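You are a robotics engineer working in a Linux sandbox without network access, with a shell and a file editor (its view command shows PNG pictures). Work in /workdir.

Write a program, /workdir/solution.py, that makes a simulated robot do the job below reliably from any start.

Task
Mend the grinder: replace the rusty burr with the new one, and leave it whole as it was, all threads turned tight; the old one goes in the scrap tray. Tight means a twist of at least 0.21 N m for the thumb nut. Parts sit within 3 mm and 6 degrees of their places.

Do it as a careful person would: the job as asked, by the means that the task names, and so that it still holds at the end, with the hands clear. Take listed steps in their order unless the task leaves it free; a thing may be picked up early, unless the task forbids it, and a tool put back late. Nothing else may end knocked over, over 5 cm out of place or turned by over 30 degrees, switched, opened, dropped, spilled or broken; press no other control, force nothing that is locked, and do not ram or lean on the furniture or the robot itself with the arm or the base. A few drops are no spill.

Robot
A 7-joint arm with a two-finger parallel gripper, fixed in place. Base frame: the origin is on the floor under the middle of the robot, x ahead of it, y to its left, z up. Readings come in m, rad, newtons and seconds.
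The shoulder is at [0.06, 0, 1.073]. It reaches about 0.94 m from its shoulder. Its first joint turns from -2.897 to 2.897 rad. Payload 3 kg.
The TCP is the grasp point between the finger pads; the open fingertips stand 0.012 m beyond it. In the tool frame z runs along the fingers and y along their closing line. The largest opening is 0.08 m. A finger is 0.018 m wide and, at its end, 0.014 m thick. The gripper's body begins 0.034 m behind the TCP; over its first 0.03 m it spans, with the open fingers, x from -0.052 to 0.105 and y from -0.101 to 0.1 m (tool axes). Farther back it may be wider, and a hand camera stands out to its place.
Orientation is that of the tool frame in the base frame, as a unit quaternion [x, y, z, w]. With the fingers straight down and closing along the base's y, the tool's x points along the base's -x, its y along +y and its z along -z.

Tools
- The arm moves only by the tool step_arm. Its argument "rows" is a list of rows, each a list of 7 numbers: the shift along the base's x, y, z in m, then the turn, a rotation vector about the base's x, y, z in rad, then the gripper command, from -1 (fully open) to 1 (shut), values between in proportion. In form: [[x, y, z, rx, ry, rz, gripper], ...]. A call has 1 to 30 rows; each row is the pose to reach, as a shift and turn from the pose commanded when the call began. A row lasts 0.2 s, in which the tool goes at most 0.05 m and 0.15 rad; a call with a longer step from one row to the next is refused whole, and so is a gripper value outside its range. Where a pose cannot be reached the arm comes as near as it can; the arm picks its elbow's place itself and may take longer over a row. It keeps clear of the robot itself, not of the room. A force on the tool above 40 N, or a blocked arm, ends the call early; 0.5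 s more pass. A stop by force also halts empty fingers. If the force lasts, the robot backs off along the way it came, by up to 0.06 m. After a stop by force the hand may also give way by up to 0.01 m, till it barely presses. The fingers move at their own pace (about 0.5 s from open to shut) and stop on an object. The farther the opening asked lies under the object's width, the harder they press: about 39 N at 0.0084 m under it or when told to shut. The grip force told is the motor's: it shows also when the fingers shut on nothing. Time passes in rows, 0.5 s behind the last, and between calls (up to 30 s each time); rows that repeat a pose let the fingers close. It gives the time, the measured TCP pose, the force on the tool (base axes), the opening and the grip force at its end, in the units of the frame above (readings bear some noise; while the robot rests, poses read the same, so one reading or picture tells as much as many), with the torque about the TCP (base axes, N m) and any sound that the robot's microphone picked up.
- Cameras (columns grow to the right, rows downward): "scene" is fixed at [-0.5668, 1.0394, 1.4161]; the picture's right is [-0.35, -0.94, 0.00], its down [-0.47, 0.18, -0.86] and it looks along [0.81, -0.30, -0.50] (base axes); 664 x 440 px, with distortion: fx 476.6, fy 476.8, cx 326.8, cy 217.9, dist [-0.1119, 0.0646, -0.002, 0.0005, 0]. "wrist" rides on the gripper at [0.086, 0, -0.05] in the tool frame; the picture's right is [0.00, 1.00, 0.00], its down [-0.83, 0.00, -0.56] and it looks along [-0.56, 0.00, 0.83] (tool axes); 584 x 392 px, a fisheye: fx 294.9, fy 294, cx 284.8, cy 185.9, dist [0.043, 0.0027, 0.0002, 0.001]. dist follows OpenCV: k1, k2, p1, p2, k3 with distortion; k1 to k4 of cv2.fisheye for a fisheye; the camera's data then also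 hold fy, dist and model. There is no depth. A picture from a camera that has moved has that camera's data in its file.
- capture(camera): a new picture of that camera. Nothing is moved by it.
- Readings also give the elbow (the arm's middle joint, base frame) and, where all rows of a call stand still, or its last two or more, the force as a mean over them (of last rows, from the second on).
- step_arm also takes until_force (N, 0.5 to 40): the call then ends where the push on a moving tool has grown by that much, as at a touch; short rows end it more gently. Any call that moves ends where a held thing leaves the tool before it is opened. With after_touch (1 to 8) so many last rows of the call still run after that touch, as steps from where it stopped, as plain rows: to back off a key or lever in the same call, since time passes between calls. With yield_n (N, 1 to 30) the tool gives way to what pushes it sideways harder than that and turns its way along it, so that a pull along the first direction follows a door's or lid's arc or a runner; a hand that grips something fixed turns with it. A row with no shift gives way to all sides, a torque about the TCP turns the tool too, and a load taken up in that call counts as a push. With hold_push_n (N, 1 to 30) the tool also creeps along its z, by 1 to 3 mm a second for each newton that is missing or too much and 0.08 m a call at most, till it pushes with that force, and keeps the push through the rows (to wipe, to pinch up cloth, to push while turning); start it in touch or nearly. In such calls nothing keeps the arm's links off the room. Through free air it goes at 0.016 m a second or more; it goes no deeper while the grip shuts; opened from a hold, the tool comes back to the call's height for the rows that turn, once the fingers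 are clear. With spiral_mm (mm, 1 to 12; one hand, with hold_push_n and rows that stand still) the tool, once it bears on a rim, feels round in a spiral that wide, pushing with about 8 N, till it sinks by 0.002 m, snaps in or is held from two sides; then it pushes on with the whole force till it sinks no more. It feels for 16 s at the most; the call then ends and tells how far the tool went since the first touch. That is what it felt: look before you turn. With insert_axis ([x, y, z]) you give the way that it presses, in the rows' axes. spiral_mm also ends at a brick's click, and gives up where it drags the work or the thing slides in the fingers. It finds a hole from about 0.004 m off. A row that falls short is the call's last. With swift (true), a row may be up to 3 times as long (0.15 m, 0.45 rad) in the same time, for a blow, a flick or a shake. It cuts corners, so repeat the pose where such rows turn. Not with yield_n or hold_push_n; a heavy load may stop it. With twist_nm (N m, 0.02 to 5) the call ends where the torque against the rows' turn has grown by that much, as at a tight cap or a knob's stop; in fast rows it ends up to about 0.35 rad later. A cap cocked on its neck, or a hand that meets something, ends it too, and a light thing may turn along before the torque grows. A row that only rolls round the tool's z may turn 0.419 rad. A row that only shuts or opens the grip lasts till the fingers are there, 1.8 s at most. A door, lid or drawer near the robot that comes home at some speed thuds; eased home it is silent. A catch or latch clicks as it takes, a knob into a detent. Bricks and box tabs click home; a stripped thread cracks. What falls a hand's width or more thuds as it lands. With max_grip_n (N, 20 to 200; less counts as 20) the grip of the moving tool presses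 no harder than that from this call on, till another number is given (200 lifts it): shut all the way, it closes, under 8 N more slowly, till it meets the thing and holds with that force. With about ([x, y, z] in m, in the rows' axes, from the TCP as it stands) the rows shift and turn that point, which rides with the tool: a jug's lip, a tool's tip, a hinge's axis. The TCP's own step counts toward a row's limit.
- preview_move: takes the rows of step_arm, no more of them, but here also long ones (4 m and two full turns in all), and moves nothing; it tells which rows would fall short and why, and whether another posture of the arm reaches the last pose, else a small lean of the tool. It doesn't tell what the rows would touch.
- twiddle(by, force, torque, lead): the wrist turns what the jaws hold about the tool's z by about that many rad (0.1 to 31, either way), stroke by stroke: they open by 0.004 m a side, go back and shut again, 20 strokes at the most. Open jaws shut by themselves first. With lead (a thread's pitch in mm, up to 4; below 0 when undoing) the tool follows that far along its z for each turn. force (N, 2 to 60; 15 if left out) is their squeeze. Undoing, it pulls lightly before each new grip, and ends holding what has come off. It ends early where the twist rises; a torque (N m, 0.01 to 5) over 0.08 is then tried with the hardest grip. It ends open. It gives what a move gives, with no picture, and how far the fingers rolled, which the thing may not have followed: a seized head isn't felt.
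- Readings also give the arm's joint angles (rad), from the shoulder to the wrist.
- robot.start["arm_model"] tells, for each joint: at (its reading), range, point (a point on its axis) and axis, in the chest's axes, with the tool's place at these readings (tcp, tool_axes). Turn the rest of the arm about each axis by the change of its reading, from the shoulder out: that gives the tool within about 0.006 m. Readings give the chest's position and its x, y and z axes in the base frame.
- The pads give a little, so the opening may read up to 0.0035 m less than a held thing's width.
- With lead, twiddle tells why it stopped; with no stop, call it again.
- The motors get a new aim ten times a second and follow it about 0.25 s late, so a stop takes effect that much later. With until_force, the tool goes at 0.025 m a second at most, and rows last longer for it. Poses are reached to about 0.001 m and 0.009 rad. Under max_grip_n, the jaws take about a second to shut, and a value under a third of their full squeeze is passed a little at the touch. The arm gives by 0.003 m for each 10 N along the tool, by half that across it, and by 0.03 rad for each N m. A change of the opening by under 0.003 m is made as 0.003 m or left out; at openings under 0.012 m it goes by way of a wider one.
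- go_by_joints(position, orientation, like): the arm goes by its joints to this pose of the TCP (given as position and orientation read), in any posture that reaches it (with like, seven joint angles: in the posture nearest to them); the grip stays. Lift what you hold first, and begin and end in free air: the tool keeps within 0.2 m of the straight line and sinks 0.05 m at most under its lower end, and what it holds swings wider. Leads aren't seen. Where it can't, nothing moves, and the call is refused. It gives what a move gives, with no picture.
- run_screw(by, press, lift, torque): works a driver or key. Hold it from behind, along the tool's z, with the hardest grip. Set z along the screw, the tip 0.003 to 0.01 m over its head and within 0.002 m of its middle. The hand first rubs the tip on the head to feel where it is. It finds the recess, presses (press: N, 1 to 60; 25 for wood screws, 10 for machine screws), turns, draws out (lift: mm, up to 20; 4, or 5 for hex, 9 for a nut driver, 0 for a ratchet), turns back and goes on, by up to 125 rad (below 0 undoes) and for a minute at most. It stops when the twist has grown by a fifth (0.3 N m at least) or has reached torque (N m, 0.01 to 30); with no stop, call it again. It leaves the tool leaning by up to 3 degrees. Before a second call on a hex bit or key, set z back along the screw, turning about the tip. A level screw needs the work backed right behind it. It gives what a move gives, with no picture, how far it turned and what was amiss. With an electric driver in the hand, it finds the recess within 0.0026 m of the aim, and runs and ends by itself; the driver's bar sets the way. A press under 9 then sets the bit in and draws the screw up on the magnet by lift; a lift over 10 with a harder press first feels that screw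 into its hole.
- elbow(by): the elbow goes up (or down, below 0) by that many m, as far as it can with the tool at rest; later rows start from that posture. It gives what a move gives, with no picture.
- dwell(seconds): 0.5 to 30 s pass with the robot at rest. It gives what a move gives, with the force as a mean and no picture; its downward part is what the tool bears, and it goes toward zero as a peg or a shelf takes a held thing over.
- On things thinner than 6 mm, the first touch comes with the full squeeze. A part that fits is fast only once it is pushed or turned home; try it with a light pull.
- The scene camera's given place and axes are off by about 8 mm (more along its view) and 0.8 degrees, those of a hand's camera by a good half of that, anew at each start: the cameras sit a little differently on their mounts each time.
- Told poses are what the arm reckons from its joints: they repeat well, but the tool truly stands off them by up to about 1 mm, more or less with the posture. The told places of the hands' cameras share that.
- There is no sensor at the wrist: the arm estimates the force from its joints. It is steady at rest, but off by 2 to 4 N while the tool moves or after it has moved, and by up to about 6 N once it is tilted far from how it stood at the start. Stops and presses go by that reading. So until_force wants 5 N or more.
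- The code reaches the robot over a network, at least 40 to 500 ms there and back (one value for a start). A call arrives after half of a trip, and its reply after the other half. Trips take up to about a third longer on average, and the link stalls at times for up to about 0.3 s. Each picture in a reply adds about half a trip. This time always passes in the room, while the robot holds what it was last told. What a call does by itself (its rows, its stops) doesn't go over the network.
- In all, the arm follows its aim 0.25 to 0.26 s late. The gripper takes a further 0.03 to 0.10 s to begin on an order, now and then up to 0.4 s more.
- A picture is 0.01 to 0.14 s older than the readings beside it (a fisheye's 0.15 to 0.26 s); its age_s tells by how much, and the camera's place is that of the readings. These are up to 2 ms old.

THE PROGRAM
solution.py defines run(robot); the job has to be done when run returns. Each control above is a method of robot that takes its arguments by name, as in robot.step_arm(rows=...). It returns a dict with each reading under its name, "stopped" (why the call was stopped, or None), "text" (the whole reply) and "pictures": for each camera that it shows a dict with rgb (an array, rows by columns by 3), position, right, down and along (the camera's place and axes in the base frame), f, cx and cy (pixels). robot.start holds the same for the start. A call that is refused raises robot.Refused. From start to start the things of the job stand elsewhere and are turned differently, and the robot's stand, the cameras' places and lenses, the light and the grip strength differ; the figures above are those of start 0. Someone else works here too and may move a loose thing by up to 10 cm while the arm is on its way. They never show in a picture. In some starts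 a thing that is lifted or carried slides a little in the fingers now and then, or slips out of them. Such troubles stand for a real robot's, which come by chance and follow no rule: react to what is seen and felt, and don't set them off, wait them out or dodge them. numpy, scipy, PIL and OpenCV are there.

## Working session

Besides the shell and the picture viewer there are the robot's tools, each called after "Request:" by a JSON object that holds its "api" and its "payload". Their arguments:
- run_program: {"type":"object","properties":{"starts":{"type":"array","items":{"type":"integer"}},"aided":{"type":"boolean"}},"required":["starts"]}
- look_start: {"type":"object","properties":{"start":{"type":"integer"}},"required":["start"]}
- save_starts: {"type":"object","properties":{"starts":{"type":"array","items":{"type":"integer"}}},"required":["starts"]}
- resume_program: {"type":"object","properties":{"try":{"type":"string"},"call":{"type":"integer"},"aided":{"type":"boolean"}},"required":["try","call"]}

Start 0 reads:
t: 0.0
position: [0.0532, 0.391, 1.146]
orientation: [0.0, 1.0, 0.0, 0.0]
wrist_force: [0.1, -0.1, 0.1]
wrist_torque: [0.0, 0.02, 0.0]
opening: 0.0801
finger_force: 0.1
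joint angles: [1.152, -0.571, 0.361, 2.395, 0.201, 1.293, 1.405]
elbow: [-0.01, -0.085, 1.3809]
chest position: [-0.0, 0.0001, 1.073]
chest axes: [[1.0, -0.0002, 0.0], [0.0002, 1.0, 0.0], [0.0, 0.0, 1.0]]
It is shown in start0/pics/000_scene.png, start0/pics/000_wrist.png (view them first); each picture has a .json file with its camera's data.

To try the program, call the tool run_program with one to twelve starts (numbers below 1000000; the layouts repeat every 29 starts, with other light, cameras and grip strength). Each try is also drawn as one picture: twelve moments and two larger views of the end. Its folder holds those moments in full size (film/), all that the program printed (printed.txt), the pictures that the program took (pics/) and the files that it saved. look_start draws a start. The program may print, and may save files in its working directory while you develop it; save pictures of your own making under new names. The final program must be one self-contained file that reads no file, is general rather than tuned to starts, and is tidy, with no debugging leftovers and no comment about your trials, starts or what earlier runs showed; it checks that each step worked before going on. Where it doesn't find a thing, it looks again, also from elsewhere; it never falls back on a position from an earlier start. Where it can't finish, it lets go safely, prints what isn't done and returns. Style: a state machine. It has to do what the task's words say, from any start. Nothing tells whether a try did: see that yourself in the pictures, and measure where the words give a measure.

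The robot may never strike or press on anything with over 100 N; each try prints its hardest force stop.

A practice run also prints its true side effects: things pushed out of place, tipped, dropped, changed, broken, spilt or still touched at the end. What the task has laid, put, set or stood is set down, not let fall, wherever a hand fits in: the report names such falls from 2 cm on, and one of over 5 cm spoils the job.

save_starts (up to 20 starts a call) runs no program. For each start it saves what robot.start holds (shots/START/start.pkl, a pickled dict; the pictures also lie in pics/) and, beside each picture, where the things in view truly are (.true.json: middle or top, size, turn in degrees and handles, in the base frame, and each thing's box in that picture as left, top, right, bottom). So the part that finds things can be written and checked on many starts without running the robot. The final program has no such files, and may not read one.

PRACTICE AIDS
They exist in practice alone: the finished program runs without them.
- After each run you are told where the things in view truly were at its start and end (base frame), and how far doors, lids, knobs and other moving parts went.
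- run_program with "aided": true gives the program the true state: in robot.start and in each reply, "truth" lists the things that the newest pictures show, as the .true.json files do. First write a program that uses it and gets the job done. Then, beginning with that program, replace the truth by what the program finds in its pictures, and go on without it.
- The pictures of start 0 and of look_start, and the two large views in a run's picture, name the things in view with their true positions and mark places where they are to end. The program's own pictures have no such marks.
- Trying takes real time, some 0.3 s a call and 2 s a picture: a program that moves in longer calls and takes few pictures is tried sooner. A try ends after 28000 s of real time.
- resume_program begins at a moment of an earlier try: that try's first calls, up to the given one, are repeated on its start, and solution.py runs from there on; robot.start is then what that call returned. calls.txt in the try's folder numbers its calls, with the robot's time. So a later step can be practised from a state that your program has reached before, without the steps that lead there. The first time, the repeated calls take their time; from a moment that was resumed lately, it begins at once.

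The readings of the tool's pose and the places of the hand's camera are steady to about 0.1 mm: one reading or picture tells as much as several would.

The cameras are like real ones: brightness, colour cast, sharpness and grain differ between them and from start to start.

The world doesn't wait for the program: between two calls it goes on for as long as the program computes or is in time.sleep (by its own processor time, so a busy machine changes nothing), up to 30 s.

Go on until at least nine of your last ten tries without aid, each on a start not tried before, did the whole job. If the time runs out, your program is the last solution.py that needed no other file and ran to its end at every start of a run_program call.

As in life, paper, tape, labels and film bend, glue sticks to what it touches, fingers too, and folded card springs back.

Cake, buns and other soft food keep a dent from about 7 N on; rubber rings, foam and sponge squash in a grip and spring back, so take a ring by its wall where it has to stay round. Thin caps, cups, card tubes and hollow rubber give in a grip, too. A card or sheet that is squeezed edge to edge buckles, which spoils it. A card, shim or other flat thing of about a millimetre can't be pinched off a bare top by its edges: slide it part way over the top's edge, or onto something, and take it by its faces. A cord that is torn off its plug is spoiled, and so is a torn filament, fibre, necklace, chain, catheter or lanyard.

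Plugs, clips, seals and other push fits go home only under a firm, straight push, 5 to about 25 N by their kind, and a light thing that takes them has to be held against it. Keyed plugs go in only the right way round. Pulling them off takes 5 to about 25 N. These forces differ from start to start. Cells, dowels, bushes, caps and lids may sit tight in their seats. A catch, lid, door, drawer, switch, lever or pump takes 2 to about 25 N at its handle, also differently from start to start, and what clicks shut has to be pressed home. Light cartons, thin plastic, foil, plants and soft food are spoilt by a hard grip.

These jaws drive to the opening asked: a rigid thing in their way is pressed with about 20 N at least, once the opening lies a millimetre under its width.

```bash
cd /workdir; ls -laR . | head -50; cat start0/pics/*.json; nproc; free -g; python3 -c "import cv2, numpy, scipy; print(cv2.__version__, numpy.__version__, scipy.__version__)"; pip list 2>/dev/null
```

```text
.:
total 16
drwxr-xr-x  4 agent agent 4096 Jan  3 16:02 .
drwxr-xr-x 22 root  root  4096 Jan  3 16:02 ..
drwxr-xr-x  2 agent agent 4096 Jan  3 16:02 pics
drwxr-xr-x  3 agent agent 4096 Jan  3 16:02 start0

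./pics:
total 8
drwxr-xr-x 2 agent agent 4096 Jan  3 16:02 .
drwxr-xr-x 4 agent agent 4096 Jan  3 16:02 ..

./start0:
total 12
drwxr-xr-x 3 agent agent 4096 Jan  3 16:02 .
drwxr-xr-x 4 agent agent 4096 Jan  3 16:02 ..
drwxr-xr-x 2 agent agent 4096 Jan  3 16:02 pics

./start0/pics:
total 836
drwxr-xr-x 2 agent agent   4096 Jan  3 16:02 .
drwxr-xr-x 3 agent agent   4096 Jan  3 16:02 ..
-rw-r--r-- 1 agent agent    277 Jan  1  1970 000_scene.json
-rw-r--r-- 1 agent agent 495595 Jan  1  1970 000_scene.png
-rw-r--r-- 1 agent agent    271 Jan  1  1970 000_wrist.json
-rw-r--r-- 1 agent agent 343265 Jan  1  1970 000_wrist.png
{"position": [-0.5668, 1.0394, 1.4161], "right": [-0.3531, -0.9356, 0.0], "down": [-0.4713, 0.1779, -0.8638], "along": [0.8082, -0.305, -0.5038], "f": 476.6, "cx": 326.8, "cy": 217.9, "fy": 476.8, "dist": [-0.1119, 0.0646, -0.002, 0.0005, 0], "model": "radial", "age_s": 0.022}{"position": [-0.0332, 0.3917, 1.1965], "right": [0.0002, 1.0, -0.0001], "down": [0.8266, -0.0001, 0.5629], "along": [0.5629, -0.0002, -0.8266], "f": 294.9, "cx": 284.8, "cy": 185.9, "fy": 294.0, "dist": [0.043, 0.0027, 0.0002, 0.001], "model": "fisheye", "age_s": 0.222}2
               total        used        free      shared  buff/cache   available
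Mem:               3           0           3           0           0           3
Swap:              0           0           0
4.12.0 2.3.5 1.16.1
```

View /workdir/start0/pics/000_scene.png

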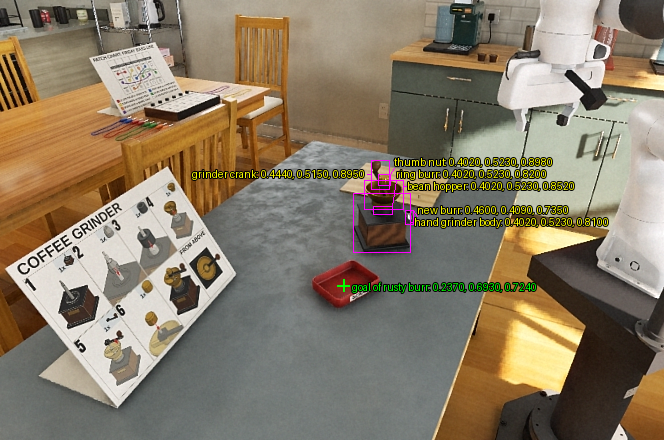

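View /workdir/start0/pics/000_wrist.png

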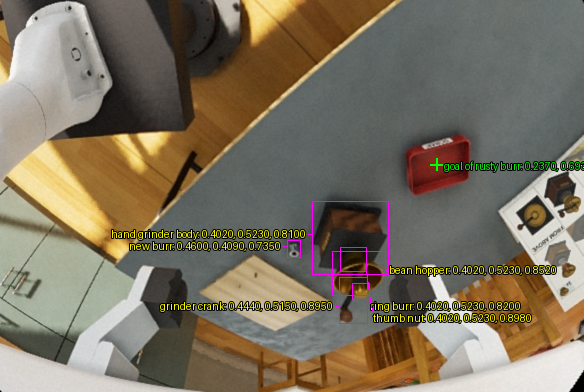

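Request:
{"api": "save_starts", "payload": {"starts": [0,1,2,3,4,5,6,7,8,9,10,11,12,13,14,15,16,17,18,19]}}

```text
shots/0: start.pkl, pics/000_scene.true.json, pics/000_wrist.true.json
shots/1: start.pkl, pics/000_scene.true.json, pics/000_wrist.true.json
shots/2: start.pkl, pics/000_scene.true.json, pics/000_wrist.true.json
shots/3: start.pkl, pics/000_scene.true.json, pics/000_wrist.true.json
shots/4: start.pkl, pics/000_scene.true.json, pics/000_wrist.true.json
shots/5: start.pkl, pics/000_scene.true.json, pics/000_wrist.true.json
shots/6: start.pkl, pics/000_scene.true.json, pics/000_wrist.true.json
shots/7: start.pkl, pics/000_scene.true.json, pics/000_wrist.true.json
shots/8: start.pkl, pics/000_scene.true.json, pics/000_wrist.true.json
shots/9: start.pkl, pics/000_scene.true.json, pics/000_wrist.true.json
shots/10: start.pkl, pics/000_scene.true.json, pics/000_wrist.true.json
shots/11: start.pkl, pics/000_scene.true.json, pics/000_wrist.true.json
shots/12: start.pkl, pics/000_scene.true.json, pics/000_wrist.true.json
shots/13: start.pkl, pics/000_scene.true.json, pics/000_wrist.true.json
shots/14: start.pkl, pics/000_scene.true.json, pics/000_wrist.true.json
shots/15: start.pkl, pics/000_scene.true.json, pics/000_wrist.true.json
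shots/16: start.pkl, pics/000_scene.true.json, pics/000_wrist.true.json
shots/17: start.pkl, pics/000_scene.true.json, pics/000_wrist.true.json
shots/18: start.pkl, pics/000_scene.true.json, pics/000_wrist.true.json
shots/19: start.pkl, pics/000_scene.true.json, pics/000_wrist.true.json
```

```bash
cd /workdir; python3 -c "
from PIL import Image
im=Image.open('start0/pics/000_scene.png').crop((0,160,250,420)).resize((1250,1300),Image.LANCZOS); im.save('/tmp/card.png')"
```

```text
(no output)
```

View /tmp/card.png

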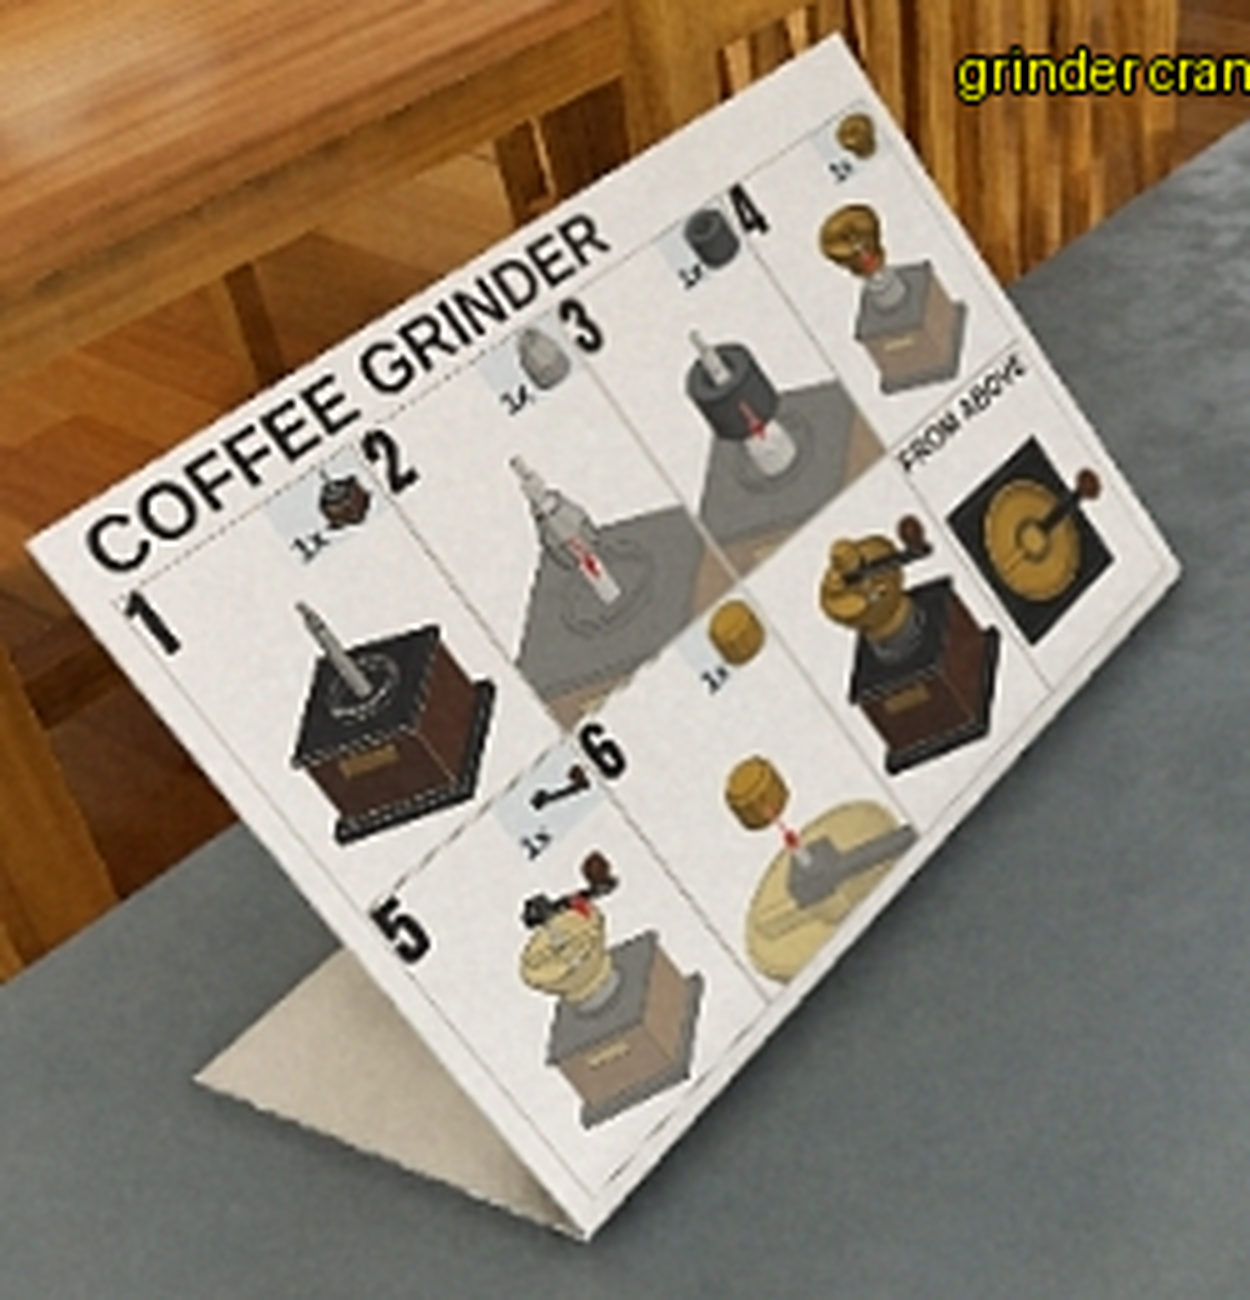

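```bash
cd /workdir; cat shots/0/pics/000_scene.true.json; echo; cat shots/0/pics/000_wrist.true.json; echo; python3 -c "
import pickle
d=pickle.load(open('shots/0/start.pkl','rb'))
for k,v in d.items():
    if k!='pictures': print(k,':',v)
for k,v in d['pictures'].items():
    print(k,{a:(b if a!='rgb' else b.shape) for a,b in v.items()})
"
```

```text
{"time_s": 0.0, "things": [{"name": "hand grinder body", "centre": [0.402, 0.523, 0.81], "size": [0.125, 0.125, 0.18], "yaw": -11.0, "tilt": 0, "foot_top_z": [0.72, 0.9], "box": [353, 193, 410, 252]}, {"name": "new burr", "centre": [0.46, 0.409, 0.735], "size": [0.03, 0.029, 0.03], "yaw": 167.0, "tilt": 0, "foot_top_z": [0.72, 0.75], "box": [405, 210, 413, 224]}, {"name": "ring burr", "centre": [0.402, 0.523, 0.82], "size": [0.05, 0.05, 0.032], "yaw": -11.0, "tilt": 0, "foot_top_z": [0.804, 0.836], "box": [373, 206, 392, 214]}, {"name": "bean hopper", "centre": [0.402, 0.523, 0.852], "size": [0.096, 0.096, 0.048], "yaw": -11.0, "tilt": 0, "foot_top_z": [0.828, 0.876], "box": [364, 180, 403, 209]}, {"name": "grinder crank", "centre": [0.444, 0.515, 0.895], "size": [0.108, 0.026, 0.038], "yaw": -11.0, "tilt": 0, "foot_top_z": [0.876, 0.914], "box": [371, 160, 389, 189]}, {"name": "thumb nut", "centre": [0.402, 0.523, 0.898], "size": [0.028, 0.028, 0.018], "yaw": -11.0, "tilt": 0, "foot_top_z": [0.889, 0.907], "box": [378, 174, 390, 185]}, {"name": "mill scrap", "top": [0.237, 0.693, 0.724], "size": [0.124, 0.094], "yaw": -72.0}]}
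{"time_s": 0.0, "things": [{"name": "hand grinder body", "centre": [0.402, 0.523, 0.81], "size": [0.125, 0.125, 0.18], "yaw": -11.0, "tilt": 0, "foot_top_z": [0.72, 0.9], "box": [312, 201, 388, 274]}, {"name": "new burr", "centre": [0.46, 0.409, 0.735], "size": [0.03, 0.029, 0.03], "yaw": 167.0, "tilt": 0, "foot_top_z": [0.72, 0.75], "box": [287, 240, 300, 257]}, {"name": "ring burr", "centre": [0.402, 0.523, 0.82], "size": [0.05, 0.05, 0.032], "yaw": -11.0, "tilt": 0, "foot_top_z": [0.804, 0.836], "box": [340, 247, 366, 271]}, {"name": "bean hopper", "centre": [0.402, 0.523, 0.852], "size": [0.096, 0.096, 0.048], "yaw": -11.0, "tilt": 0, "foot_top_z": [0.828, 0.876], "box": [332, 251, 385, 295]}, {"name": "grinder crank", "centre": [0.444, 0.515, 0.895], "size": [0.108, 0.026, 0.038], "yaw": -11.0, "tilt": 0, "foot_top_z": [0.876, 0.914], "box": [339, 277, 367, 323]}, {"name": "thumb nut", "centre": [0.402, 0.523, 0.898], "size": [0.028, 0.028, 0.018], "yaw": -11.0, "tilt": 0, "foot_top_z": [0.889, 0.907], "box": [352, 283, 369, 299]}, {"name": "mill scrap", "top": [0.237, 0.693, 0.724], "size": [0.124, 0.094], "yaw": -72.0}]}
stopped : None
text : t: 0.0
position: [0.0532, 0.391, 1.146]
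orientation: [0.0, 1.0, 0.0, 0.0]
wrist_force: [0.1, -0.1, 0.1]
wrist_torque: [0.0, 0.02, 0.0]
opening: 0.0801
finger_force: 0.1
joint angles: [1.152, -0.571, 0.361, 2.395, 0.201, 1.293, 1.405]
elbow: [-0.01, -0.085, 1.3809]
chest position: [-0.0, 0.0001, 1.073]
chest axes: [[1.0, -0.0002, 0.0], [0.0002, 1.0, 0.0], [0.0, 0.0, 1.0]]
t : 0.0
position : [0.0532, 0.391, 1.146]
orientation : [0.0, 1.0, 0.0, 0.0]
wrist_force : [0.1, -0.1, 0.1]
wrist_torque : [0.0, 0.02, 0.0]
opening : 0.0801
finger_force : 0.1
joint angles : [1.152, -0.571, 0.361, 2.395, 0.201, 1.293, 1.405]
elbow : [-0.01, -0.085, 1.3809]
chest position : [-0.0, 0.0001, 1.073]
chest axes : [[1.0, -0.0002, 0.0], [0.0002, 1.0, 0.0], [0.0, 0.0, 1.0]]
arm_model : {'at': [1.15227, -0.57002, 0.36198, 2.39442, 0.20001, 1.29259, 1.40516], 'range': [[-2.86234, 2.86234], [-1.72788, 1.72788], [-2.86234, 2.86234], [0.10472, 3.03687], [-2.86234, 2.86234], [-0.57596, 3.12414], [-3.64774, 2.07694]], 'point': [[0.06, 0.0, 0.0], [0.06, 0.0, 0.0], [-0.0093, -0.1558, 0.266], [-0.0096, -0.0846, 0.3077], [0.0388, 0.3042, 0.2799], [0.0388, 0.3042, 0.2799], [0.0533, 0.391, 0.1729]], 'axis': [[0.0, 0.0, 1.0], [-0.9137, 0.4065, 0.0], [-0.2193, -0.493, 0.8419], [-0.9756, 0.1077, -0.1911], [0.1585, 0.9484, -0.2748], [-0.9863, 0.1649, 0.0], [-0.0001, -0.0001, -1.0]], 'slides': [False, False, False, False, False, False, False], 'tcp': [0.0533, 0.391, 0.0729], 'tool_axes': [[-1.0, 0.0, 0.0001], [0.0, 1.0, -0.0001], [-0.0001, -0.0001, -1.0]]}
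scene {'position': array([-0.5668,  1.0394,  1.4161]), 'right': array([-0.3531, -0.9356,  0.    ]), 'down': array([-0.4713,  0.1779, -0.8638]), 'along': array([ 0.8082, -0.305 , -0.5038]), 'f': 476.6, 'cx': 326.8, 'cy': 217.9, 'fy': 476.8, 'dist': array([-0.1119,  0.0646, -0.002 ,  0.0005,  0.    ]), 'model': 'radial', 'age_s': 0.022, 'rgb': (440, 664, 3)}
wrist {'position': array([-0.0332,  0.3917,  1.1965]), 'right': array([ 2.e-04,  1.e+00, -1.e-04]), 'down': array([ 8.266e-01, -1.000e-04,  5.629e-01]), 'along': array([ 5.629e-01, -2.000e-04, -8.266e-01]), 'f': 294.9, 'cx': 284.8, 'cy': 185.9, 'fy': 294.0, 'dist': array([0.043 , 0.0027, 0.0002, 0.001 ]), 'model': 'fisheye', 'age_s': 0.222, 'rgb': (392, 584, 3)}
```

Request:
{"api": "save_starts", "payload": {"starts": [20,21,22,23,24,25,26,27,28]}}

```text
shots/20: start.pkl, pics/000_scene.true.json, pics/000_wrist.true.json
shots/21: start.pkl, pics/000_scene.true.json, pics/000_wrist.true.json
shots/22: start.pkl, pics/000_scene.true.json, pics/000_wrist.true.json
shots/23: start.pkl, pics/000_scene.true.json, pics/000_wrist.true.json
shots/24: start.pkl, pics/000_scene.true.json, pics/000_wrist.true.json
shots/25: start.pkl, pics/000_scene.true.json, pics/000_wrist.true.json
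shots/26: start.pkl, pics/000_scene.true.json, pics/000_wrist.true.json
shots/27: start.pkl, pics/000_scene.true.json, pics/000_wrist.true.json
shots/28: start.pkl, pics/000_scene.true.json, pics/000_wrist.true.json
```

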